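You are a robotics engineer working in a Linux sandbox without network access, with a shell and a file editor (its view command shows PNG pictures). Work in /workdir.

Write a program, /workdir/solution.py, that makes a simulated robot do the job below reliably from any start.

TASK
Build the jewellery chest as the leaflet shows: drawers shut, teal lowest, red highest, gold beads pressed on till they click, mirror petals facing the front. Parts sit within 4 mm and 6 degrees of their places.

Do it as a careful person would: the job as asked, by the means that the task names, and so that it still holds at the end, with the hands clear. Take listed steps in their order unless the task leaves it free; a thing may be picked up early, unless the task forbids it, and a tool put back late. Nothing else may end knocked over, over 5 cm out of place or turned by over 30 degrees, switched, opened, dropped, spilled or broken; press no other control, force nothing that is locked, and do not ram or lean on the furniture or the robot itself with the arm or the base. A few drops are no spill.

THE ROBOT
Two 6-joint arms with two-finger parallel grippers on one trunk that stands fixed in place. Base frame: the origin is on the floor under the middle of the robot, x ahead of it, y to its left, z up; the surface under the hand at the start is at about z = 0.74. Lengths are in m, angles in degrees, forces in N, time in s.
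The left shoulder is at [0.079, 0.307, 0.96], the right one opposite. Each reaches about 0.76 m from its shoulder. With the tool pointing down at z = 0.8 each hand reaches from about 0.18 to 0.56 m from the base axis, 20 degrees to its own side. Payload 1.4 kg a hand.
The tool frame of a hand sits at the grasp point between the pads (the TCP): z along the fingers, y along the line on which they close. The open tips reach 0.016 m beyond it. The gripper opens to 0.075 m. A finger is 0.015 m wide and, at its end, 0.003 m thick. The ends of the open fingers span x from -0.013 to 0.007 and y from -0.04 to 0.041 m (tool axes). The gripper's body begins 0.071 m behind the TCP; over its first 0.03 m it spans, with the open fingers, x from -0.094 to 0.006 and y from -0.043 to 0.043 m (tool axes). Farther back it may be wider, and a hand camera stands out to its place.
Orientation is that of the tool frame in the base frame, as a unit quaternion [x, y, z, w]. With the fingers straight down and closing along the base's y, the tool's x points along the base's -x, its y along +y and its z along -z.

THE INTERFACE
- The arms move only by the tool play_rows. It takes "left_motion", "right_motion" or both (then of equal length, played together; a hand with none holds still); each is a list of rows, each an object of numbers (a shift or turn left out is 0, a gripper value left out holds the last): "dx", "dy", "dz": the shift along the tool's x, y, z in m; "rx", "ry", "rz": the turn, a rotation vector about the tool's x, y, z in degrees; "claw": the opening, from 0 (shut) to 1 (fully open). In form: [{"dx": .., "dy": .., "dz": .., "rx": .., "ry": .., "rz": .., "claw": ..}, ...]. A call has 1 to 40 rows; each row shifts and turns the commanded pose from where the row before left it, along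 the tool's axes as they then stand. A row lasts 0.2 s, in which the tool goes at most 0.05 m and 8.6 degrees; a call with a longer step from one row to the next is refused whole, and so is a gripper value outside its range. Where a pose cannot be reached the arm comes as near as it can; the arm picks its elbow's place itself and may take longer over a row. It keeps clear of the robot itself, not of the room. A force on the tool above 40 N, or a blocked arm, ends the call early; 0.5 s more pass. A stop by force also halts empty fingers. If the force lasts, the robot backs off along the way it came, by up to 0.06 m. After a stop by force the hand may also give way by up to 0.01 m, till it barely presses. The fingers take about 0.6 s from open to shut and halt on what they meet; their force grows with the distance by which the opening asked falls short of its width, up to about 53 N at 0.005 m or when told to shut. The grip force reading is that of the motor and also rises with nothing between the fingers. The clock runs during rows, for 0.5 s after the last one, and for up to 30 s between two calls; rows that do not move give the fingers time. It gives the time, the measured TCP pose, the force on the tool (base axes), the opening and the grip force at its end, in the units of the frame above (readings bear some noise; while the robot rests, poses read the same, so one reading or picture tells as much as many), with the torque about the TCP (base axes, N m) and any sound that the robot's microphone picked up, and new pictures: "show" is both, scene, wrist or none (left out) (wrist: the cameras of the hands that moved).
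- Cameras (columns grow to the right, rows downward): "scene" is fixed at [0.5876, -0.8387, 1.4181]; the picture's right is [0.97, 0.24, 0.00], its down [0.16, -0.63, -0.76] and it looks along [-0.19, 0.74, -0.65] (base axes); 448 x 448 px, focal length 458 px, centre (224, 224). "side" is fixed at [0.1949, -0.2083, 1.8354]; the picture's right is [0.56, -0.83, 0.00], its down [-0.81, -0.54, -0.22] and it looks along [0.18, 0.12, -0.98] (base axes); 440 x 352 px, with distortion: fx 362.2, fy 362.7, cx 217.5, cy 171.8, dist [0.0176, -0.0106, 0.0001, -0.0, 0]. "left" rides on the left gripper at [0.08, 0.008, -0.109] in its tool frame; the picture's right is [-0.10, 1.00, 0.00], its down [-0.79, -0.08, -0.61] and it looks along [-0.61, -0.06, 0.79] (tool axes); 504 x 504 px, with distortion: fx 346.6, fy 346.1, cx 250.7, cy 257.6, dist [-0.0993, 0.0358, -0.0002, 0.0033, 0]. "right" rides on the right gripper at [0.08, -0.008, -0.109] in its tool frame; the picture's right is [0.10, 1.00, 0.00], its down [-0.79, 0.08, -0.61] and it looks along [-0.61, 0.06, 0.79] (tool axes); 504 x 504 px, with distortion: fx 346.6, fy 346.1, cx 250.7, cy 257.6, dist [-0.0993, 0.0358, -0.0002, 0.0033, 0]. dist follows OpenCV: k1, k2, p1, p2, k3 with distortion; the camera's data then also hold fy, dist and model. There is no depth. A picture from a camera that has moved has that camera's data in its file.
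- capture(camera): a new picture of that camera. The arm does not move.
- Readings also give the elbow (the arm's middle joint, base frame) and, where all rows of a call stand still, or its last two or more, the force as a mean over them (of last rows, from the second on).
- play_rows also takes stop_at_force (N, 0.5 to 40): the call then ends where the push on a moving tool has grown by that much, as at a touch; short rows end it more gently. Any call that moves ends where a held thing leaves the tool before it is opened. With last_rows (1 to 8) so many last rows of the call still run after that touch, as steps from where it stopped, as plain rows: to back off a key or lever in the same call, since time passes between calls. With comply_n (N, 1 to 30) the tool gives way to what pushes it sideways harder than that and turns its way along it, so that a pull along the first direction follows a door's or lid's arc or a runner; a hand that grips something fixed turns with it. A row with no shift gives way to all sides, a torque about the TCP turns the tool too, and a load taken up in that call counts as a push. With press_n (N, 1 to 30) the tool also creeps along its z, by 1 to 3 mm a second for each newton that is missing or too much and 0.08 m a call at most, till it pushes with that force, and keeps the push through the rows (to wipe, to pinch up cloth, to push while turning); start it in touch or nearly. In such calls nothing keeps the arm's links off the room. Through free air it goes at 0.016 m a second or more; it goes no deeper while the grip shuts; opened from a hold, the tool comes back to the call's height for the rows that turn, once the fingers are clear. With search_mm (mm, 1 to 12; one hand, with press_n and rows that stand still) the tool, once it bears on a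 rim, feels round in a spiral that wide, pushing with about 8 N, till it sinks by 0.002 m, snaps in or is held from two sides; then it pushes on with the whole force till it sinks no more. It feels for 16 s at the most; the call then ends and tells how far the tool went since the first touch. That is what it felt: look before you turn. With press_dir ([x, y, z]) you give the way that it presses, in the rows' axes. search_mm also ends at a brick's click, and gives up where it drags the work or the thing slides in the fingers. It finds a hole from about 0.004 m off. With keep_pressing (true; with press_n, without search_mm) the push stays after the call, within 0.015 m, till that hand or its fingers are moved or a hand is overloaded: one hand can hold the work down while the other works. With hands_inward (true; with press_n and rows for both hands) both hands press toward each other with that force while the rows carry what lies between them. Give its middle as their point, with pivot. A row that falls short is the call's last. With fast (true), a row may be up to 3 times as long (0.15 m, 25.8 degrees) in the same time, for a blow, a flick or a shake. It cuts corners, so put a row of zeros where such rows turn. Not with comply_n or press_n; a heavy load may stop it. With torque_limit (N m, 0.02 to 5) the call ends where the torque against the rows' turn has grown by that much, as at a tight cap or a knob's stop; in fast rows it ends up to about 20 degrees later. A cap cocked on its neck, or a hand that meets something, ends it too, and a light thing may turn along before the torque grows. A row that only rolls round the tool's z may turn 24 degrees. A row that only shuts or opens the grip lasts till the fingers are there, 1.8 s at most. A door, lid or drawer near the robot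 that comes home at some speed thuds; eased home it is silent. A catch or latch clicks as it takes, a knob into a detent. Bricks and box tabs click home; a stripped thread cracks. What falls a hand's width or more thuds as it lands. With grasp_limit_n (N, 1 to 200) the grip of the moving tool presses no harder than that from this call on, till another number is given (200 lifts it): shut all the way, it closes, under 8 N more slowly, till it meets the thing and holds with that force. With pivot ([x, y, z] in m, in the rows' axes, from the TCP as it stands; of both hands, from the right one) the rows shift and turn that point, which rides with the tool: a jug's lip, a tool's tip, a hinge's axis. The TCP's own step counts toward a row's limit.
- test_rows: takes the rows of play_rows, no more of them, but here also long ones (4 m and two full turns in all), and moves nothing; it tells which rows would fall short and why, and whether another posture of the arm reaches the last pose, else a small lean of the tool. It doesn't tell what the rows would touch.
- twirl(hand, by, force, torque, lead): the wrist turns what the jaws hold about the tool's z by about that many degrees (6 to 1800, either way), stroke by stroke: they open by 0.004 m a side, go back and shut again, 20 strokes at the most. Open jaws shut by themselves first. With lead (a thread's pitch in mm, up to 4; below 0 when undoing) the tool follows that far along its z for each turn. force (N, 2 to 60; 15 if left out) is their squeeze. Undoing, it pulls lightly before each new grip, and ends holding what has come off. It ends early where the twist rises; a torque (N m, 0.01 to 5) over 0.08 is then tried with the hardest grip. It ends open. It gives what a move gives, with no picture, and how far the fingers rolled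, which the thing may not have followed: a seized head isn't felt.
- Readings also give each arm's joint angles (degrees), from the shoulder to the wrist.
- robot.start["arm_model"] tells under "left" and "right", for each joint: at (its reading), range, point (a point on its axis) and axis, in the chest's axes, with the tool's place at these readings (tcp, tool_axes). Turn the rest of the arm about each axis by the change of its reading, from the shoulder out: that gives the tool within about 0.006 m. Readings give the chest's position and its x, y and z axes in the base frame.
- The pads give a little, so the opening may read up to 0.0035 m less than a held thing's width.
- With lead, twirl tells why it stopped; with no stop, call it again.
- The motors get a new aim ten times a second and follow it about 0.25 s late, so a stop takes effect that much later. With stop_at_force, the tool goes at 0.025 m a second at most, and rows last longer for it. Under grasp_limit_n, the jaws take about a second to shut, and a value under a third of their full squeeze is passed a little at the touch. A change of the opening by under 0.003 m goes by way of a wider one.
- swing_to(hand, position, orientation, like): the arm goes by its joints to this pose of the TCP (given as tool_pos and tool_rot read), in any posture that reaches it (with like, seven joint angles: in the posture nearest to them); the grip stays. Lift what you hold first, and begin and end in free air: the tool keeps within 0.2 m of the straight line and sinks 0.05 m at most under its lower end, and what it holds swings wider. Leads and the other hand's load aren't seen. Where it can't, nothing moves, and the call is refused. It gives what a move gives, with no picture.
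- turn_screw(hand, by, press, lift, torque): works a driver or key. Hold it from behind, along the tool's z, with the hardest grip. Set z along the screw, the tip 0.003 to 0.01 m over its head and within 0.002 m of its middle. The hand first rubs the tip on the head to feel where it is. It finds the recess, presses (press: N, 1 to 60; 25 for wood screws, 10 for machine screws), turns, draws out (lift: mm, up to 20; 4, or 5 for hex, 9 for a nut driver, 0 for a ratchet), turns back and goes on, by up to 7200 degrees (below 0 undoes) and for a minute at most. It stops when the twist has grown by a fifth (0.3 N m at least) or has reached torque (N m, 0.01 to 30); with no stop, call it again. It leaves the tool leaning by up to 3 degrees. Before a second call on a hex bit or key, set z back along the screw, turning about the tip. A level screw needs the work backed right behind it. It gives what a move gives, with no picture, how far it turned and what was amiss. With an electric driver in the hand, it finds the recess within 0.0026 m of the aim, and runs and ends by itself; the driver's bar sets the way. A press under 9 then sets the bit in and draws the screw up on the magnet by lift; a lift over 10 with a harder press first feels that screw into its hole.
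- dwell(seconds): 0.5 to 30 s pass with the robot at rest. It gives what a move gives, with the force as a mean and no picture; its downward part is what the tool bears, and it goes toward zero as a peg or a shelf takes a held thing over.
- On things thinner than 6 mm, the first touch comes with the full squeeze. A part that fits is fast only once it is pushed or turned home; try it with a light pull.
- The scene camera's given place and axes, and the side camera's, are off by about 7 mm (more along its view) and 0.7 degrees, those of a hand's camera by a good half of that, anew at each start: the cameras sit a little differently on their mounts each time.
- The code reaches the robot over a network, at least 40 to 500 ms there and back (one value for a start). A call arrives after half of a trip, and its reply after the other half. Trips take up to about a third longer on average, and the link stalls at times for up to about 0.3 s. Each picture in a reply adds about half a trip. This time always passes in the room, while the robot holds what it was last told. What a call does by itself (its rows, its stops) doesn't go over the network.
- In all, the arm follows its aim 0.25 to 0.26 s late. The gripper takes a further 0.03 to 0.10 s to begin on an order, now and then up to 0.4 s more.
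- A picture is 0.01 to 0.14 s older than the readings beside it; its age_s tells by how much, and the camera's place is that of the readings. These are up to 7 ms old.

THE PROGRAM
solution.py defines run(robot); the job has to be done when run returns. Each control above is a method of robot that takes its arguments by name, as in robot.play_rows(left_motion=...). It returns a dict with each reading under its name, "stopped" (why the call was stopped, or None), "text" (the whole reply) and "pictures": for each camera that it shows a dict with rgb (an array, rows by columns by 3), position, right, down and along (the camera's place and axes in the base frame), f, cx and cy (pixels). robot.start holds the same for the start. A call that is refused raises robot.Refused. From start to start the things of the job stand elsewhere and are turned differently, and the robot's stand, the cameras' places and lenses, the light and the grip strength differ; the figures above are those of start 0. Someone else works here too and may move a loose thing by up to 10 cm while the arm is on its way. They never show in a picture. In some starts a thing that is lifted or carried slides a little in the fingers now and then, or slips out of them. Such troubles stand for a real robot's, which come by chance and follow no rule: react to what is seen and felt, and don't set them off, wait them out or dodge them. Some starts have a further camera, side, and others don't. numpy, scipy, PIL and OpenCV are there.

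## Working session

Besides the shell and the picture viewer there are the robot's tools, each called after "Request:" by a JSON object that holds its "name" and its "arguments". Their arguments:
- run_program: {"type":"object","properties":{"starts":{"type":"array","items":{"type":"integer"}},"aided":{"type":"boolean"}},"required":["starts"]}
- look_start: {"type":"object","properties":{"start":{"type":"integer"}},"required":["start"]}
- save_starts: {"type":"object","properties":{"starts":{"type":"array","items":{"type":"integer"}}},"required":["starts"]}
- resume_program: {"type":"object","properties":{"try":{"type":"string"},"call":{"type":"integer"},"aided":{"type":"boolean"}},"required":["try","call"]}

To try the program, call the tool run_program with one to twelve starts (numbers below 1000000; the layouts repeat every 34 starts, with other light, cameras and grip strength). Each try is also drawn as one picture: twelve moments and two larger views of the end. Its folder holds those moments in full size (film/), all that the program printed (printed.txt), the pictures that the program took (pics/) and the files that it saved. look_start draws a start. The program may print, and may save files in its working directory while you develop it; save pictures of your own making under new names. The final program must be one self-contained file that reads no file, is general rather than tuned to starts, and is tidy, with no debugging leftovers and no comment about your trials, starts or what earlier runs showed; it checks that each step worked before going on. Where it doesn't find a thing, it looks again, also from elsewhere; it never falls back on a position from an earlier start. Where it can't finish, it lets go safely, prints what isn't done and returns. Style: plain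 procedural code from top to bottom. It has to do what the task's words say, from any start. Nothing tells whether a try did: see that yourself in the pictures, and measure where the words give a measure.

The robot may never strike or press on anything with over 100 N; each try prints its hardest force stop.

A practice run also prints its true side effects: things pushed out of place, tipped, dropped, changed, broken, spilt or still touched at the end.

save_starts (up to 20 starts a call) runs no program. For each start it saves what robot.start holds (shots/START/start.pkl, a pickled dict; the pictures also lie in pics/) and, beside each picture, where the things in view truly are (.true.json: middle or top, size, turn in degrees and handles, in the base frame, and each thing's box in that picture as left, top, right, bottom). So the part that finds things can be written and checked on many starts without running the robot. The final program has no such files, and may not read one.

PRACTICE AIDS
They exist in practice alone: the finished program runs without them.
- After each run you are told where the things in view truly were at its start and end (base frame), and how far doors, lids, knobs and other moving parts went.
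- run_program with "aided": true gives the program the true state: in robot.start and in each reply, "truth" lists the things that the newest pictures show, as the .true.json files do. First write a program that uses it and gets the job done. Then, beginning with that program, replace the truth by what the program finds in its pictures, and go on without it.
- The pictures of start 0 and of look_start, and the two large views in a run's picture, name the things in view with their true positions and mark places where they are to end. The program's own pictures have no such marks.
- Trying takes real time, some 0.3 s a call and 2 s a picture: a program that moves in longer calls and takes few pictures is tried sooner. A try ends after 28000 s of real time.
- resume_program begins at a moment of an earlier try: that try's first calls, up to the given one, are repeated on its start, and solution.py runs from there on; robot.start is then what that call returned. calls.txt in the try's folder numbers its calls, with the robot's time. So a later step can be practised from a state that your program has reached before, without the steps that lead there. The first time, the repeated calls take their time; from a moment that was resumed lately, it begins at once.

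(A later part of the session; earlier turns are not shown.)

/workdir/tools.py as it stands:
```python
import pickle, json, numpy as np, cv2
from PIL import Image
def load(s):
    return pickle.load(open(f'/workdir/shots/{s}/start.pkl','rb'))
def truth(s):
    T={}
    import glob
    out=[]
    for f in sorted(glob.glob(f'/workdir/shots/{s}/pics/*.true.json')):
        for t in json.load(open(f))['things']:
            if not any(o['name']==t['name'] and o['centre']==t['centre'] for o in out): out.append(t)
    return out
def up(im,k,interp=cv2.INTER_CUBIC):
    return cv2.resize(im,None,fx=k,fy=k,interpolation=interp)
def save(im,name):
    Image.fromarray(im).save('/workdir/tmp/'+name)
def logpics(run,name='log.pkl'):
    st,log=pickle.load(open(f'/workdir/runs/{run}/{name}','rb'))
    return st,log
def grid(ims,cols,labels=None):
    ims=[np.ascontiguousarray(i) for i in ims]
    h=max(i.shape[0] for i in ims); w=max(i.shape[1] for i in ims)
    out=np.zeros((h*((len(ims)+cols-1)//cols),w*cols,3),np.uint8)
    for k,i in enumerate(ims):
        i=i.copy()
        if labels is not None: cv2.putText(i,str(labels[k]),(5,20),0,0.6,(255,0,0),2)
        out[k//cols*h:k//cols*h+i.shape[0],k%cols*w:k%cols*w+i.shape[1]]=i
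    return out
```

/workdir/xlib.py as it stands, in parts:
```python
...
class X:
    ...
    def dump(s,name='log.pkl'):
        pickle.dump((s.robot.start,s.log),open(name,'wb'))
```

```bash
mkdir -p /workdir/src; cd /workdir; cat > src/a_geom.py <<'E'
import numpy as np
import cv2
from scipy import ndimage
from scipy.spatial import ConvexHull
from scipy.spatial.transform import Rotation

# Lengths are in mm, angles in degrees, poses are 4 x 4 matrices.  The work frame is that of the
# project board: the origin lies on its surface under the middle of the plinth's jig, x points
# away from the robot and z up.

HANDS = ("left", "right")
OTHER = {"left": "right", "right": "left"}
X, Y, Z = np.eye(3)


# ---------------------------------------------------------------- poses

def turn(vector):
    """Rotation matrix of a rotation vector in degrees."""
    return cv2.Rodrigues(np.radians(np.asarray(vector, float)))[0]


def turn_of(R):
    """Rotation vector in degrees of a rotation matrix."""
    return np.degrees(Rotation.from_matrix(R[:3, :3]).as_rotvec())


def pose(position=(0, 0, 0), R=None):
    T = np.eye(4)
    T[:3, 3] = position
    if R is not None:
        T[:3, :3] = R
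    return T


def inverse(T):
    return pose(-T[:3, :3].T @ T[:3, 3], T[:3, :3].T)


def apply(T, points):
    return np.asarray(points, float) @ T[:3, :3].T + T[:3, 3]


def shifted(T, shift):
    return pose(T[:3, 3] + shift, T[:3, :3])


def nudged(T, step):
    """T shifted by step[:3] and turned about its own origin by step[3:], in the outer axes."""
    return pose(T[:3, 3] + step[:3], turn(step[3:]) @ T[:3, :3])


def difference(A, B):
    """The step that nudges B to A."""
    return np.r_[A[:3, 3] - B[:3, 3], turn_of(A[:3, :3] @ B[:3, :3].T)]


def length(vector):
    return float(np.linalg.norm(vector))


def tool_pose(position, yaw=0.0, pitch=0.0, roll=0.0):
    """Fingers down, pitched away from the hand camera, then turned about the vertical."""
    return pose(position, turn(Z * yaw) @ turn(-Y * pitch) @ turn(X * roll) @ np.diag([-1.0, 1, -1]))


def part_pose(position, yaw=0.0):
    return pose(position, turn(Z * yaw))


def yaw_of(T):
    return float(np.degrees(np.arctan2(T[1, 0], T[0, 0])))


def cross(a, b):
    """Cross product along the last axis; much quicker than numpy's for small arrays."""
    return a[..., [1, 2, 0]] * b[..., [2, 0, 1]] - a[..., [2, 0, 1]] * b[..., [1, 2, 0]]
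E
cat > src/b_arm.py <<'E'


# ---------------------------------------------------------------- the arms and their errors

JOINTS = [0, 1, 3, 4, 5, 6]
# What is learnt about an arm from its camera's pictures, with its spread before the first one:
# joint offsets, sag per N m, place and tilt of the arm's base, and the camera's seat on the hand.
OFFSET, SAG, BASE, SEAT = slice(0, 6), slice(6, 12), slice(12, 18), slice(18, 24)
USUAL_ERROR = np.r_[np.zeros(6), 0, 0.04, 0.08, 0.3, 1.0, 0, np.zeros(12)]
ERROR_SPREAD = np.r_[0.7, 0.8, 0.8, 3.5, 2, 3, 0.001, 0.04, 0.06, 0.3, 0.5, 0.001,
                     15, 15, 6, 0.4, 1.0, 1.0, 3, 3, 3, 0.3, 0.3, 0.3]


def new_arm(start, hand):
    model = start["arm_model"][hand]
    chest = pose(1000 * np.array(start["chest position"]),
                 Rotation.from_matrix(np.array(start["chest axes"]).T).as_matrix())
    axes = np.array(model["axis"])[JOINTS] @ chest[:3, :3].T
    tool = pose(1000 * np.array(model["tcp"]), Rotation.from_matrix(np.array(model["tool_axes"]).T).as_matrix())
    return {"name": hand, "at": np.array(model["at"])[JOINTS], "range": np.array(model["range"])[JOINTS],
            "points": apply(chest, 1000 * np.array(model["point"])[JOINTS]),
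            "axes": axes / np.linalg.norm(axes, axis=1)[:, None], "tool": chest @ tool,
            "error": USUAL_ERROR.copy(), "usual": USUAL_ERROR.copy(), "spread": ERROR_SPREAD.copy(),
            "sightings": [], "board": np.eye(4), "local": np.zeros(6)}


def forward(arm, q):
    """Tool pose at joint angles q in the robot's frame, with a point on each axis and the axes."""
    T, points, axes = np.eye(4), np.empty((6, 3)), np.empty((6, 3))
    for i in range(6):
        point, R = arm["points"][i], turn(arm["axes"][i] * (q[i] - arm["at"][i]))
        points[i], axes[i] = T[:3, :3] @ point + T[:3, 3], T[:3, :3] @ arm["axes"][i]
        T = T @ pose(point - R @ point, R)
    return T @ arm["tool"], points, axes


def twists(points, axes, at):
    """Shift of the point `at` and turn, per degree about each of the axes (as columns)."""
    return np.vstack([np.radians(cross(axes, at - points)).T, axes.T])


def joints_for(arm, T, guess=(20, 35, 80, 50, 90, 0)):
    """Joint angles for a tool pose in the robot's frame, or None where it is out of reach."""
    q, weight = np.array(guess, float), np.array([1, 1, 1, 4, 4, 4])
    for _ in range(25):
        now, points, axes = forward(arm, q)
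        miss = difference(T, now) * weight
        if length(miss) < 0.02:
            q[5] = (q[5] + 180) % 360 - 180
            return q
        A = twists(points, axes, now[:3, 3]) * weight[:, None]
        step = np.linalg.solve(A.T @ A + 0.003 * np.eye(6), A.T @ miss)
        q += step * min(1, 30 / np.abs(step).max())
    return None


def gravity_torques(tool, points, axes):
    centres = np.array([(points[1] + points[2]) / 2, (points[2] + points[3]) / 2,
                        0.3 * points[3] + 0.7 * points[4], points[5], apply(tool, [-40, 0, -90])])
    weights = 9.81 * np.array([1.3, 1.0, 0.4, 0.4, 0.6])
    borne = np.triu(np.ones((6, 5)), -1) * weights
    moments = borne @ centres - borne.sum(1)[:, None] * points
    return (axes * cross(moments, -Z)).sum(1) / 1000


def true_tool(arm, reading, q, with_slopes=False):
    """Where the tool truly is in the work frame, given its pose and joint angles as read."""
    error = arm["error"]
    nominal, points, axes = forward(arm, q)
    torques = gravity_torques(nominal, points, axes)
    bent, points, axes = forward(arm, q + error[OFFSET] + error[SAG] * torques)
    foot = arm["points"][0]
    base = inverse(arm["board"]) @ nudged(pose(foot), error[BASE]) @ pose(-foot)
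    T = base @ nudged(bent, difference(reading, nominal))
    if not with_slopes:
        return T
    camera = T @ camera_seat(arm)
    by_joint = twists(apply(base, points), axes @ base[:3, :3].T, camera[:3, 3])
    by_base = np.hstack([np.eye(6, 3), twists(apply(base, foot)[None], np.eye(3), camera[:3, 3])])
    return camera, np.hstack([by_joint, by_joint * torques, by_base, np.kron(np.eye(2), T[:3, :3])])


def camera_seat(arm):
    return nudged(arm["camera"], arm["error"][SEAT])


def learn_errors(arm):
    """Fits the arm's errors to all sightings: camera poses found on the board, with their weights."""
    for _ in range(3):
        H = np.diag(arm["spread"] ** -2.0)
        g = H @ (arm["usual"] - arm["error"])
        for reading, q, seen, weight in arm["sightings"]:
            camera, A = true_tool(arm, reading, q, True)
            miss = difference(seen, camera)
            trust = 1 / (1 + miss @ weight @ miss / 30) if len(arm["sightings"]) > 4 else 1
            H, g = H + trust * A.T @ weight @ A, g + trust * A.T @ weight @ miss
        step = np.linalg.solve(H, g)
        arm["error"] += step
        if np.abs(step).max() < 0.1:
            break
    arm["doubt"] = np.linalg.inv(H)


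def read_pose(reply, hand):
    return pose(1000 * np.array(reply[hand + "_tool_pos"]), Rotation.from_quat(reply[hand + "_tool_rot"]).as_matrix())


def read_joints(reply, hand):
    return np.array(reply[hand + "_joint angles"])[JOINTS]
E
cat > src/c_view.py <<'E'


# ---------------------------------------------------------------- pictures

GRID = 20.0
GRID_PHASE = np.array([7.0, 0.0])


def new_view(picture):
    """A picture with its lens data, and the camera's pose in the robot's frame as it is given."""
    axes = Rotation.from_matrix(np.array([picture["right"], picture["down"], picture["along"]], float).T)
    lens = np.array([[picture["f"], 0, picture["cx"]], [0, picture.get("fy", picture["f"]), picture["cy"]], [0, 0, 1.0]])
    rgb = np.ascontiguousarray(picture["rgb"][..., :3])
    return {"rgb": rgb, "log": np.log(cv2.GaussianBlur(rgb.astype(np.float32), (0, 0), 0.7) + 12),
            "lens": lens, "dist": np.array(picture.get("dist", np.zeros(5)), float),
            "given": pose(1000 * np.array(picture["position"], float), axes.as_matrix())}


def rays_of(view, pixels):
    """Directions, in the camera's axes, in which these pixels look."""
    flat = cv2.undistortPointsIter(np.asarray(pixels, float).reshape(-1, 1, 2), view["lens"], view["dist"],
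                                   None, None, (3, 20, 1e-9)).reshape(-1, 2)
    return np.c_[flat, np.ones(len(flat))]


def pixels_of(view, points, camera=None):
    """Where points of the work frame show in the picture."""
    local = apply(inverse(view["pose"] if camera is None else camera), points)
    depth = np.maximum(local[..., 2], 1.0)
    x, y = local[..., 0] / depth, local[..., 1] / depth
    (k1, k2, p1, p2, k3), lens = view["dist"], view["lens"]
    r2 = np.minimum(x * x + y * y, 2.0)
    scale = 1 + r2 * (k1 + r2 * (k2 + r2 * k3))
    return np.stack([lens[0, 0] * (x * scale + 2 * p1 * x * y + p2 * (r2 + 2 * x * x)) + lens[0, 2],
                     lens[1, 1] * (y * scale + 2 * p2 * x * y + p1 * (r2 + 2 * y * y)) + lens[1, 2]], -1)


def sample(image, pixels):
    """Interpolated values of an image at an array of pixels."""
    pixels = np.asarray(pixels, np.float32)
    flat = pixels.reshape(-1, 2)
    flat = np.pad(flat, ((0, -len(flat) % 256 or 256), (0, 0))).reshape(-1, 256, 2)
    values = cv2.remap(image, flat[..., 0], flat[..., 1], cv2.INTER_LINEAR, borderMode=cv2.BORDER_REPLICATE)
    return values.reshape((-1,) + image.shape[2:])[:pixels.size // 2].reshape(pixels.shape[:-1] + image.shape[2:])


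def in_picture(view, pixels, margin=3):
    rows, columns = view["rgb"].shape[:2]
    return ((pixels > margin) & (pixels < np.array([columns, rows]) - 1 - margin)).all(-1)


def pale_lines(view):
    """Points on thin pale lines over an even, cool ground, with the lines' normals."""
    grey = np.log(view["rgb"].astype(np.float32).mean(2) + 8)
    gx, gy, xx, xy, yy = (ndimage.gaussian_filter(grey, 1.2, order=order)
                          for order in ((0, 1), (1, 0), (0, 2), (1, 1), (2, 0)))
    half = np.hypot((xx - yy) / 2, xy)
    across, along = (xx + yy) / 2 - half, (xx + yy) / 2 + half
    angle = np.arctan2(2 * xy, xx - yy) / 2 + np.pi / 2
    nx, ny = np.cos(angle), np.sin(angle)
    offset = -(gx * nx + gy * ny) / np.minimum(across, -1e-6)
    crest = (across < -0.008) & (np.abs(along) < -0.35 * across) & (np.abs(offset) * np.maximum(abs(nx), abs(ny)) <= 0.5)
    rows, columns = np.nonzero(crest)
    normals = np.c_[nx[crest], ny[crest]]
    pixels = np.c_[columns, rows] + offset[crest][:, None] * normals
    one, middle, two = (sample(view["log"], pixels + side * normals) for side in (-3.5, 0, 3.5))
    ground = (one + two) / 2
    contrast = (middle - ground).mean(1)
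    good = (in_picture(view, pixels, 4) & (np.abs(one - two).max(1) < 0.09) & (contrast > 0.025) & (contrast < 0.5)
            & (ground[:, 0] - ground[:, 2] < 0.25))
    return pixels[good], normals[good]


def grid_fit(view, pixels, normals, guess, spread):
    """The camera's pose from the board's grid, up to whole squares, and its weight matrix.

    spread tells how far off the guess may be in mm and degrees.  Gives None without enough grid."""
    if len(pixels) < 60:
        return None
    rays = rays_of(view, pixels)
    planes = cross(rays, rays_of(view, pixels + normals[:, ::-1] * [-1, 1]))
    planes /= np.linalg.norm(planes, axis=1)[:, None]
    R, centre = guess[:3, :3], guess[:3, 3].copy()
    for width in np.geomspace(max(0.04, np.radians(3 * spread[1])), 0.03, 14):
        outer = planes @ R.T
        along = (np.abs(outer[:, 1]) < np.abs(outer[:, 0])).astype(int)
        miss = outer[np.arange(len(outer)), along]
        trust, A = (1 + (miss / width) ** 2) ** -2, cross(outer, np.eye(3)[along])
        prior = (0.3 / np.radians(spread[1])) ** 2 * np.eye(3)
        pull = prior @ np.radians(turn_of(R @ guess[:3, :3].T))
        R = turn(-np.degrees(np.linalg.solve(A.T @ (A * trust[:, None]) + prior / 10, A.T @ (trust * miss) + pull / 10))) @ R
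    outer = rays @ R.T
    keep = (np.abs(miss) < 0.1) & (outer[:, 2] < -0.15 * np.linalg.norm(outer, axis=1))
    rays, outer, across = rays[keep], outer[keep], 1 - along[keep]
    if len(rays) < 60:
        return None
    each = np.arange(len(rays))
    slope = (outer[:, :2] / -outer[:, 2:])[each, across]
    heights = centre[2] + np.arange(-3 * spread[0], 3 * spread[0] + 0.1, 0.4)
    waves = np.exp(2j * np.pi * heights[:, None] * slope / GRID) / (1 + slope ** 2)
    waves = np.stack([waves[:, across == 0].sum(1), waves[:, across == 1].sum(1)], 1)
    best = np.abs(waves).sum(1).argmax()
    place = GRID_PHASE - np.angle(waves[best]) * GRID / (2 * np.pi)
    centre = np.r_[place + GRID * np.round((centre[:2] - place) / GRID), heights[best]]
    phase, direction = GRID_PHASE[across], np.eye(3)[1 - across]
    for width in (9, 6, 4.5, 3, 2, 1.5, 1.5, 1.5):
        outer = rays @ R.T
        hit = centre[across] - centre[2] * outer[each, across] / outer[:, 2]
        to_line = np.zeros_like(outer)
        to_line[each, across], to_line[:, 2] = np.round((hit - phase) / GRID) * GRID + phase - centre[across], -centre[2]
        plane = cross(to_line, direction)
        scale = view["lens"][0, 0] / np.linalg.norm((plane @ R)[:, :2], axis=1)
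        miss = (plane * outer).sum(1) * scale
        A = np.c_[cross(outer, direction), np.radians(cross(outer, plane))] * scale[:, None]
        trust = np.clip(1 - (miss / width) ** 2, 0, 1) ** 2
        H = A.T @ (A * trust[:, None])
        step = -np.linalg.solve(H + np.diag([0.3] * 3 + [3.0] * 3), A.T @ (trust * miss))
        centre, R = centre + step[:3], turn(step[3:]) @ R
    hits = np.abs(miss) < 0.8
    if hits.mean() < 0.6 or min((hits & (across == 0)).sum(), (hits & (across == 1)).sum()) < 25:
        return None
    return pose(centre, R), H
E
cat > dev.py <<'E'
import sys,glob; sys.path.insert(0,'/workdir')
from tools import *
for _f in sorted(glob.glob('/workdir/src/*.py')): exec(compile(open(_f).read(),_f,'exec'),globals())
np.set_printoptions(suppress=True,precision=2,linewidth=200)
def rect(view,origin,u,v,nu,nv,res=.25,tick=10):
    "image with rows along -v, columns along u; nu=(min,max)"
    U,V=np.meshgrid(np.arange(nu[0],nu[1],res),np.arange(nv[1],nv[0],-res))
    P=np.array(origin,float)+U[...,None]*np.array(u)+V[...,None]*np.array(v)
    q=pixels_of(view,P).astype(np.float32)
    im=cv2.remap(view['rgb'],q[...,0],q[...,1],cv2.INTER_CUBIC)
    im=(255*(im/255.)**.75).astype(np.uint8)
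    for a in range(int(np.ceil(nu[0]/tick))*tick,int(nu[1]),tick):
        c=int(round((a-nu[0])/res)); cv2.putText(im,str(a),(c-8,12),0,.35,(255,0,0))
        for b in range(int(np.ceil(nv[0]/tick))*tick,int(nv[1]),tick):
            r=int(round((nv[1]-b)/res)); cv2.drawMarker(im,(c,r),(255,0,0),cv2.MARKER_CROSS,4)
    for b in range(int(np.ceil(nv[0]/tick))*tick,int(nv[1]),tick): cv2.putText(im,str(b),(0,int(round((nv[1]-b)/res))+4),0,.35,(255,0,0))
    return im
E
cat > tmp/cal0.py <<'E'
exec(open('/workdir/dev.py').read())
st,log=logpics('006_start0'); st4,log4=logpics('004_start0')
V={}
for h in HANDS:
    a=new_arm(st,h); a['board']=pose([503,-150,748])
    a['camera']=inverse(read_pose(st,h))@new_view(st['pictures'][h])['given']; print(a['camera'])
    a['doubt']=np.diag(a['spread']**2)
    for name,L in (('c',log[:72]),('v',log4)):
      for i,l in enumerate(L):
        if l[0]!=h or h not in l[3]['pictures'] or 'claw' in l[1]: continue
        v=new_view(l[3]['pictures'][h]); q=read_joints(l[3],h); T=v['given']@inverse(a['camera'])
        cam,A=true_tool(a,T,q,True); sd=np.sqrt(np.diag(A@a['doubt']@A.T))
        bad=q[2]<38 or (name=='v' and i in (2,29)) or (name=='c' and i in(59,60,39))
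        f=grid_fit(v,*pale_lines(v),cam,(12,3) if bad or name=='v' else (max(2,sd[2]),max(.5,sd[3:].max())))
        if f is None: print(name,i,'none'); continue
        if name=='v' or i%4==0: print(name,i,difference(f[0],cam),sd if name=='c' else '')
        v['pose']=f[0]; v['gap']=1000*l[3][h+'_finger_gap']
        V[name,i]=v
        if name=='c' and not bad:
            a['sightings'].append((T,q,f[0],np.linalg.inv(np.linalg.inv(f[1])+np.diag([.8,.8,.5,.08,.08,.15])**2))); learn_errors(a)
    print(h,a['error'])
pickle.dump(V,open('tmp/V.pkl','wb'))
ims=[rect(V['v',i],(0,0,22),-Y,X,(-80,80),(-70,70),.4) for i in (0,4,5,12,16)]+[rect(V['v',30],(0,0,22),-Y,X,(-80,80),(-70,70),.4)]
save(grid(ims,3),'a.png')
E
python3 tmp/cal0.py
```

```text
[[  -0.1    -0.79   -0.61   79.93]
 [   1.     -0.08   -0.06    7.01]
 [  -0.     -0.61    0.79 -109.64]
 [   0.      0.      0.      1.  ]]
c 36 [ -5.99 -14.88   0.7   -5.34  -3.86   5.02] [18.42 18.69 10.54  3.08  3.25  3.11]
c 39 none
c 40 [-0.29 -0.21  0.45 -0.13 -0.05  0.19] [1.09 1.03 0.45 0.11 0.13 0.12]
c 44 [-0.79 -1.55  0.12 -0.1  -0.17 -0.04] [1.08 0.7  0.36 0.12 0.11 0.1 ]
c 48 [-0.46 -2.06  0.07 -0.06  0.08 -0.12] [0.54 0.83 0.36 0.1  0.11 0.08]
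c 52 [ 0.18  0.7  -0.16 -0.1   0.06  0.04] [0.37 0.33 0.18 0.04 0.04 0.04]
c 56 [ 0.29 -0.82 -0.34 -0.15  0.03 -0.19] [0.45 0.41 0.37 0.07 0.06 0.05]
c 60 [-7.96  4.5  -9.34  1.37  2.13 -0.14] [0.28 0.27 0.18 0.03 0.04 0.04]
v 23 [-0.38 -0.4   0.6   0.19  0.1   0.09] 
v 24 [-0.41  0.34  0.71  0.13  0.09  0.19] 
v 25 [-0.16 -0.16  0.47  0.06  0.1  -0.01] 
v 26 [ 0.27 -1.15  0.9   0.08  0.06 -0.24] 
v 27 [-0.81  1.54 -0.    0.06  0.1   0.05] 
v 28 [ 7.73 -3.09 17.68 -1.24 -3.58 -0.16] 
v 29 [  8.53  -5.42 -20.64   2.33   5.01   0.12] 
v 30 [-0.66 -0.85  0.36  0.01  0.11 -0.19] 
v 31 [ 0.76  0.11 -0.18 -0.    0.01  0.11] 
left [ -0.09   0.45  -0.74  -4.56  -0.53   5.22   0.     0.05   0.06   0.33   1.36  -0.   -16.29   4.18  -0.5    0.11  -1.12   0.19  -1.22   1.75  -0.26  -0.39   0.04  -0.1 ]
[[   0.1    -0.79   -0.61   80.66]
 [   1.      0.08    0.06   -7.59]
 [  -0.     -0.61    0.79 -108.83]
 [   0.      0.      0.      1.  ]]
c 0 [ 7.61  2.82 11.47 -1.58  1.38 -0.85] [19.13 18.11 12.53  2.11  3.88  3.2 ]
c 4 [ 0.19  0.7   0.22 -0.    0.05  0.16] [0.95 0.75 0.53 0.11 0.09 0.08]
c 8 [ 0.26 -0.66  0.37 -0.05  0.09 -0.27] [0.83 0.84 0.54 0.1  0.1  0.06]
c 12 [-0.11  0.06  0.11 -0.01 -0.06 -0.19] [0.55 0.4  0.27 0.06 0.07 0.05]
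c 16 [ 0.8   0.49 -0.64  0.11  0.11  0.09] [0.42 0.46 0.23 0.05 0.05 0.04]
c 20 [ 0.7  -1.45 -0.34  0.03  0.1  -0.29] [0.41 0.38 0.18 0.05 0.05 0.04]
c 24 [-0.09  0.43  0.86 -0.03  0.07  0.12] [0.31 0.36 0.15 0.04 0.04 0.03]
v 0 [-5.17 17.1  -9.76 -0.77  2.91 -0.21] 
v 1 [ -9.22  -3.87 -12.99  -0.99   3.56  -0.25] 
v 2 [ 7.63  0.92  5.17  1.16 -3.43 -0.13] 
v 3 [ 0.95 -0.61 -0.15  0.08 -0.01 -0.16] 
v 4 [ 0.48  0.69 -0.77  0.04 -0.16  0.12] 
v 5 [ 0.61 -1.04 -0.58  0.05 -0.09 -0.12] 
v 6 [ 0.51 -1.76 -0.31  0.03  0.05 -0.08] 
v 7 [ 0.71 -1.83 -0.49  0.02  0.22 -0.1 ] 
v 8 [ 10.6   -6.81 -13.28  -1.45   3.42  -0.15] 
v 9 [ 13.21  -5.93 -12.74  -0.92   2.26  -0.16] 
v 10 [14.85 -5.18 -2.89  0.23 -0.41 -0.21] 
v 11 [15.37 -4.53 -3.57  0.23 -0.48 -0.15] 
v 12 [ 0.55 -0.59 -0.63 -0.04  0.1  -0.16] 
v 13 [ 0.83 -0.01 -0.57  0.13 -0.31 -0.18] 
v 14 [ 0.61 -0.07 -0.41 -0.04  0.03 -0.15] 
v 15 [-0.46  0.51 -0.04 -0.09  0.14  0.09] 
v 16 [-0.3  21.32 -0.51  0.16 -0.08  0.14] 
v 17 [-0.02  0.66 -0.57  0.06 -0.23  0.07] 
v 18 [-0.6   0.37 -0.56 -0.05  0.03  0.07] 
v 19 [ 0.46 -0.57  0.13  0.13  0.05  0.1 ] 
v 20 [ 0.7  -0.71  0.14  0.11  0.04  0.05] 
v 21 [-0.03  0.23 -0.56 -0.17 -0.22  0.02] 
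v 22 none
right [ 0.24  0.73  0.02  2.42  1.55  1.3   0.    0.03  0.07  0.39  1.38  0.   17.15 -0.9  -1.08 -0.06 -1.45  0.47 -0.86 -1.74 -1.8   0.12 -0.24  0.05]
```

View /workdir/tmp/a.png

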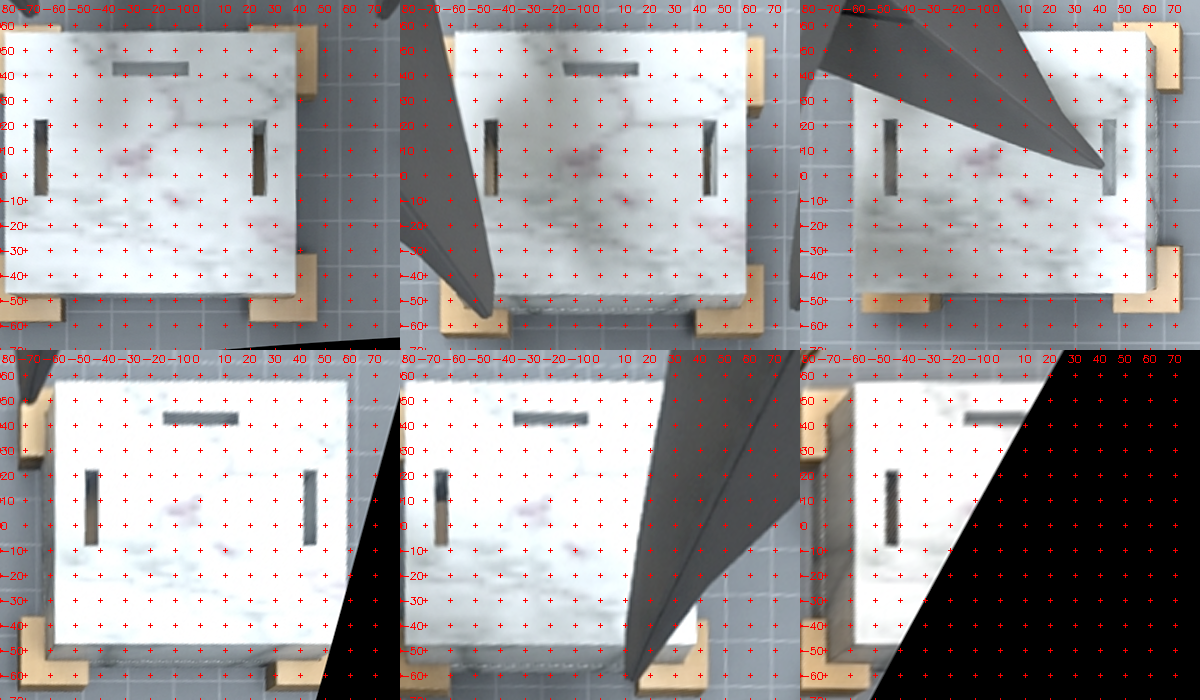

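```bash
cd /workdir; ls; ls src tmp runs; cat src/a_geom.py src/b_arm.py src/c_view.py
```

```text
__pycache__
dev.py
kin.py
pics
runs
shots
solution.py
src
start0
tmp
tools.py
vis0.py
xlib.py
runs:
003_start0
004_start0
005_start1
006_start0
006_start2
007_start0
008_start0

src:
a_geom.py
b_arm.py
c_view.py

tmp:
D_006_start0_left.pkl
D_006_start0_right.pkl
D_006_start2_left.pkl
D_006_start2_right.pkl
V.pkl
a.png
all_scene.png
b.png
c.png
cal0.py
errfit.py
errfit2.py
exp1.py
exp2.py
exp3.py
exp4.py
exp5.py
reach.py
s0_left.png
s0_right.png
s0_scene.png
s0_side.png
t4.py
t5.py
import numpy as np
import cv2
from scipy import ndimage
from scipy.spatial import ConvexHull
from scipy.spatial.transform import Rotation

# Lengths are in mm, angles in degrees, poses are 4 x 4 matrices.  The work frame is that of the
# project board: the origin lies on its surface under the middle of the plinth's jig, x points
# away from the robot and z up.

HANDS = ("left", "right")
OTHER = {"left": "right", "right": "left"}
X, Y, Z = np.eye(3)


# ---------------------------------------------------------------- poses

def turn(vector):
    """Rotation matrix of a rotation vector in degrees."""
    return cv2.Rodrigues(np.radians(np.asarray(vector, float)))[0]


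def turn_of(R):
    """Rotation vector in degrees of a rotation matrix."""
    return np.degrees(Rotation.from_matrix(R[:3, :3]).as_rotvec())


def pose(position=(0, 0, 0), R=None):
    T = np.eye(4)
    T[:3, 3] = position
    if R is not None:
        T[:3, :3] = R
    return T


def inverse(T):
    return pose(-T[:3, :3].T @ T[:3, 3], T[:3, :3].T)


def apply(T, points):
    return np.asarray(points, float) @ T[:3, :3].T + T[:3, 3]


def shifted(T, shift):
    return pose(T[:3, 3] + shift, T[:3, :3])


def nudged(T, step):
    """T shifted by step[:3] and turned about its own origin by step[3:], in the outer axes."""
    return pose(T[:3, 3] + step[:3], turn(step[3:]) @ T[:3, :3])


def difference(A, B):
    """The step that nudges B to A."""
    return np.r_[A[:3, 3] - B[:3, 3], turn_of(A[:3, :3] @ B[:3, :3].T)]


def length(vector):
    return float(np.linalg.norm(vector))


def tool_pose(position, yaw=0.0, pitch=0.0, roll=0.0):
    """Fingers down, pitched away from the hand camera, then turned about the vertical."""
    return pose(position, turn(Z * yaw) @ turn(-Y * pitch) @ turn(X * roll) @ np.diag([-1.0, 1, -1]))


def part_pose(position, yaw=0.0):
    return pose(position, turn(Z * yaw))


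def yaw_of(T):
    return float(np.degrees(np.arctan2(T[1, 0], T[0, 0])))


def cross(a, b):
    """Cross product along the last axis; much quicker than numpy's for small arrays."""
    return a[..., [1, 2, 0]] * b[..., [2, 0, 1]] - a[..., [2, 0, 1]] * b[..., [1, 2, 0]]


# ---------------------------------------------------------------- the arms and their errors

JOINTS = [0, 1, 3, 4, 5, 6]
# What is learnt about an arm from its camera's pictures, with its spread before the first one:
# joint offsets, sag per N m, place and tilt of the arm's base, and the camera's seat on the hand.
OFFSET, SAG, BASE, SEAT = slice(0, 6), slice(6, 12), slice(12, 18), slice(18, 24)
USUAL_ERROR = np.r_[np.zeros(6), 0, 0.04, 0.08, 0.3, 1.0, 0, np.zeros(12)]
ERROR_SPREAD = np.r_[0.7, 0.8, 0.8, 3.5, 2, 3, 0.001, 0.04, 0.06, 0.3, 0.5, 0.001,
                     15, 15, 6, 0.4, 1.0, 1.0, 3, 3, 3, 0.3, 0.3, 0.3]


def new_arm(start, hand):
    model = start["arm_model"][hand]
    chest = pose(1000 * np.array(start["chest position"]),
                 Rotation.from_matrix(np.array(start["chest axes"]).T).as_matrix())
    axes = np.array(model["axis"])[JOINTS] @ chest[:3, :3].T
    tool = pose(1000 * np.array(model["tcp"]), Rotation.from_matrix(np.array(model["tool_axes"]).T).as_matrix())
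    return {"name": hand, "at": np.array(model["at"])[JOINTS], "range": np.array(model["range"])[JOINTS],
            "points": apply(chest, 1000 * np.array(model["point"])[JOINTS]),
            "axes": axes / np.linalg.norm(axes, axis=1)[:, None], "tool": chest @ tool,
            "error": USUAL_ERROR.copy(), "usual": USUAL_ERROR.copy(), "spread": ERROR_SPREAD.copy(),
            "sightings": [], "board": np.eye(4), "local": np.zeros(6)}


def forward(arm, q):
    """Tool pose at joint angles q in the robot's frame, with a point on each axis and the axes."""
    T, points, axes = np.eye(4), np.empty((6, 3)), np.empty((6, 3))
    for i in range(6):
        point, R = arm["points"][i], turn(arm["axes"][i] * (q[i] - arm["at"][i]))
        points[i], axes[i] = T[:3, :3] @ point + T[:3, 3], T[:3, :3] @ arm["axes"][i]
        T = T @ pose(point - R @ point, R)
    return T @ arm["tool"], points, axes


def twists(points, axes, at):
    """Shift of the point `at` and turn, per degree about each of the axes (as columns)."""
    return np.vstack([np.radians(cross(axes, at - points)).T, axes.T])


def joints_for(arm, T, guess=(20, 35, 80, 50, 90, 0)):
    """Joint angles for a tool pose in the robot's frame, or None where it is out of reach."""
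    q, weight = np.array(guess, float), np.array([1, 1, 1, 4, 4, 4])
    for _ in range(25):
        now, points, axes = forward(arm, q)
        miss = difference(T, now) * weight
        if length(miss) < 0.02:
            q[5] = (q[5] + 180) % 360 - 180
            return q
        A = twists(points, axes, now[:3, 3]) * weight[:, None]
        step = np.linalg.solve(A.T @ A + 0.003 * np.eye(6), A.T @ miss)
        q += step * min(1, 30 / np.abs(step).max())
    return None


def gravity_torques(tool, points, axes):
    centres = np.array([(points[1] + points[2]) / 2, (points[2] + points[3]) / 2,
                        0.3 * points[3] + 0.7 * points[4], points[5], apply(tool, [-40, 0, -90])])
    weights = 9.81 * np.array([1.3, 1.0, 0.4, 0.4, 0.6])
    borne = np.triu(np.ones((6, 5)), -1) * weights
    moments = borne @ centres - borne.sum(1)[:, None] * points
    return (axes * cross(moments, -Z)).sum(1) / 1000


def true_tool(arm, reading, q, with_slopes=False):
    """Where the tool truly is in the work frame, given its pose and joint angles as read."""
    error = arm["error"]
    nominal, points, axes = forward(arm, q)
    torques = gravity_torques(nominal, points, axes)
    bent, points, axes = forward(arm, q + error[OFFSET] + error[SAG] * torques)
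    foot = arm["points"][0]
    base = inverse(arm["board"]) @ nudged(pose(foot), error[BASE]) @ pose(-foot)
    T = base @ nudged(bent, difference(reading, nominal))
    if not with_slopes:
        return T
    camera = T @ camera_seat(arm)
    by_joint = twists(apply(base, points), axes @ base[:3, :3].T, camera[:3, 3])
    by_base = np.hstack([np.eye(6, 3), twists(apply(base, foot)[None], np.eye(3), camera[:3, 3])])
    return camera, np.hstack([by_joint, by_joint * torques, by_base, np.kron(np.eye(2), T[:3, :3])])


def camera_seat(arm):
    return nudged(arm["camera"], arm["error"][SEAT])


def learn_errors(arm):
    """Fits the arm's errors to all sightings: camera poses found on the board, with their weights."""
    for _ in range(3):
        H = np.diag(arm["spread"] ** -2.0)
        g = H @ (arm["usual"] - arm["error"])
        for reading, q, seen, weight in arm["sightings"]:
            camera, A = true_tool(arm, reading, q, True)
            miss = difference(seen, camera)
            trust = 1 / (1 + miss @ weight @ miss / 30) if len(arm["sightings"]) > 4 else 1
            H, g = H + trust * A.T @ weight @ A, g + trust * A.T @ weight @ miss
        step = np.linalg.solve(H, g)
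        arm["error"] += step
        if np.abs(step).max() < 0.1:
            break
    arm["doubt"] = np.linalg.inv(H)


def read_pose(reply, hand):
    return pose(1000 * np.array(reply[hand + "_tool_pos"]), Rotation.from_quat(reply[hand + "_tool_rot"]).as_matrix())


def read_joints(reply, hand):
    return np.array(reply[hand + "_joint angles"])[JOINTS]


# ---------------------------------------------------------------- pictures

GRID = 20.0
GRID_PHASE = np.array([7.0, 0.0])


def new_view(picture):
    """A picture with its lens data, and the camera's pose in the robot's frame as it is given."""
    axes = Rotation.from_matrix(np.array([picture["right"], picture["down"], picture["along"]], float).T)
    lens = np.array([[picture["f"], 0, picture["cx"]], [0, picture.get("fy", picture["f"]), picture["cy"]], [0, 0, 1.0]])
    rgb = np.ascontiguousarray(picture["rgb"][..., :3])
    return {"rgb": rgb, "log": np.log(cv2.GaussianBlur(rgb.astype(np.float32), (0, 0), 0.7) + 12),
            "lens": lens, "dist": np.array(picture.get("dist", np.zeros(5)), float),
            "given": pose(1000 * np.array(picture["position"], float), axes.as_matrix())}


def rays_of(view, pixels):
    """Directions, in the camera's axes, in which these pixels look."""
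    flat = cv2.undistortPointsIter(np.asarray(pixels, float).reshape(-1, 1, 2), view["lens"], view["dist"],
                                   None, None, (3, 20, 1e-9)).reshape(-1, 2)
    return np.c_[flat, np.ones(len(flat))]


def pixels_of(view, points, camera=None):
    """Where points of the work frame show in the picture."""
    local = apply(inverse(view["pose"] if camera is None else camera), points)
    depth = np.maximum(local[..., 2], 1.0)
    x, y = local[..., 0] / depth, local[..., 1] / depth
    (k1, k2, p1, p2, k3), lens = view["dist"], view["lens"]
    r2 = np.minimum(x * x + y * y, 2.0)
    scale = 1 + r2 * (k1 + r2 * (k2 + r2 * k3))
    return np.stack([lens[0, 0] * (x * scale + 2 * p1 * x * y + p2 * (r2 + 2 * x * x)) + lens[0, 2],
                     lens[1, 1] * (y * scale + 2 * p2 * x * y + p1 * (r2 + 2 * y * y)) + lens[1, 2]], -1)


def sample(image, pixels):
    """Interpolated values of an image at an array of pixels."""
    pixels = np.asarray(pixels, np.float32)
    flat = pixels.reshape(-1, 2)
    flat = np.pad(flat, ((0, -len(flat) % 256 or 256), (0, 0))).reshape(-1, 256, 2)
    values = cv2.remap(image, flat[..., 0], flat[..., 1], cv2.INTER_LINEAR, borderMode=cv2.BORDER_REPLICATE)
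    return values.reshape((-1,) + image.shape[2:])[:pixels.size // 2].reshape(pixels.shape[:-1] + image.shape[2:])


def in_picture(view, pixels, margin=3):
    rows, columns = view["rgb"].shape[:2]
    return ((pixels > margin) & (pixels < np.array([columns, rows]) - 1 - margin)).all(-1)


def pale_lines(view):
    """Points on thin pale lines over an even, cool ground, with the lines' normals."""
    grey = np.log(view["rgb"].astype(np.float32).mean(2) + 8)
    gx, gy, xx, xy, yy = (ndimage.gaussian_filter(grey, 1.2, order=order)
                          for order in ((0, 1), (1, 0), (0, 2), (1, 1), (2, 0)))
    half = np.hypot((xx - yy) / 2, xy)
    across, along = (xx + yy) / 2 - half, (xx + yy) / 2 + half
    angle = np.arctan2(2 * xy, xx - yy) / 2 + np.pi / 2
    nx, ny = np.cos(angle), np.sin(angle)
    offset = -(gx * nx + gy * ny) / np.minimum(across, -1e-6)
    crest = (across < -0.008) & (np.abs(along) < -0.35 * across) & (np.abs(offset) * np.maximum(abs(nx), abs(ny)) <= 0.5)
    rows, columns = np.nonzero(crest)
    normals = np.c_[nx[crest], ny[crest]]
    pixels = np.c_[columns, rows] + offset[crest][:, None] * normals
    one, middle, two = (sample(view["log"], pixels + side * normals) for side in (-3.5, 0, 3.5))
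    ground = (one + two) / 2
    contrast = (middle - ground).mean(1)
    good = (in_picture(view, pixels, 4) & (np.abs(one - two).max(1) < 0.09) & (contrast > 0.025) & (contrast < 0.5)
            & (ground[:, 0] - ground[:, 2] < 0.25))
    return pixels[good], normals[good]


def grid_fit(view, pixels, normals, guess, spread):
    """The camera's pose from the board's grid, up to whole squares, and its weight matrix.

    spread tells how far off the guess may be in mm and degrees.  Gives None without enough grid."""
    if len(pixels) < 60:
        return None
    rays = rays_of(view, pixels)
    planes = cross(rays, rays_of(view, pixels + normals[:, ::-1] * [-1, 1]))
    planes /= np.linalg.norm(planes, axis=1)[:, None]
    R, centre = guess[:3, :3], guess[:3, 3].copy()
    for width in np.geomspace(max(0.04, np.radians(3 * spread[1])), 0.03, 14):
        outer = planes @ R.T
        along = (np.abs(outer[:, 1]) < np.abs(outer[:, 0])).astype(int)
        miss = outer[np.arange(len(outer)), along]
        trust, A = (1 + (miss / width) ** 2) ** -2, cross(outer, np.eye(3)[along])
        prior = (0.3 / np.radians(spread[1])) ** 2 * np.eye(3)
        pull = prior @ np.radians(turn_of(R @ guess[:3, :3].T))
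        R = turn(-np.degrees(np.linalg.solve(A.T @ (A * trust[:, None]) + prior / 10, A.T @ (trust * miss) + pull / 10))) @ R
    outer = rays @ R.T
    keep = (np.abs(miss) < 0.1) & (outer[:, 2] < -0.15 * np.linalg.norm(outer, axis=1))
    rays, outer, across = rays[keep], outer[keep], 1 - along[keep]
    if len(rays) < 60:
        return None
    each = np.arange(len(rays))
    slope = (outer[:, :2] / -outer[:, 2:])[each, across]
    heights = centre[2] + np.arange(-3 * spread[0], 3 * spread[0] + 0.1, 0.4)
    waves = np.exp(2j * np.pi * heights[:, None] * slope / GRID) / (1 + slope ** 2)
    waves = np.stack([waves[:, across == 0].sum(1), waves[:, across == 1].sum(1)], 1)
    best = np.abs(waves).sum(1).argmax()
    place = GRID_PHASE - np.angle(waves[best]) * GRID / (2 * np.pi)
    centre = np.r_[place + GRID * np.round((centre[:2] - place) / GRID), heights[best]]
    phase, direction = GRID_PHASE[across], np.eye(3)[1 - across]
    for width in (9, 6, 4.5, 3, 2, 1.5, 1.5, 1.5):
        outer = rays @ R.T
        hit = centre[across] - centre[2] * outer[each, across] / outer[:, 2]
        to_line = np.zeros_like(outer)
        to_line[each, across], to_line[:, 2] = np.round((hit - phase) / GRID) * GRID + phase - centre[across], -centre[2]
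        plane = cross(to_line, direction)
        scale = view["lens"][0, 0] / np.linalg.norm((plane @ R)[:, :2], axis=1)
        miss = (plane * outer).sum(1) * scale
        A = np.c_[cross(outer, direction), np.radians(cross(outer, plane))] * scale[:, None]
        trust = np.clip(1 - (miss / width) ** 2, 0, 1) ** 2
        H = A.T @ (A * trust[:, None])
        step = -np.linalg.solve(H + np.diag([0.3] * 3 + [3.0] * 3), A.T @ (trust * miss))
        centre, R = centre + step[:3], turn(step[3:]) @ R
    hits = np.abs(miss) < 0.8
    if hits.mean() < 0.6 or min((hits & (across == 0)).sum(), (hits & (across == 1)).sum()) < 25:
        return None
    return pose(centre, R), H
```

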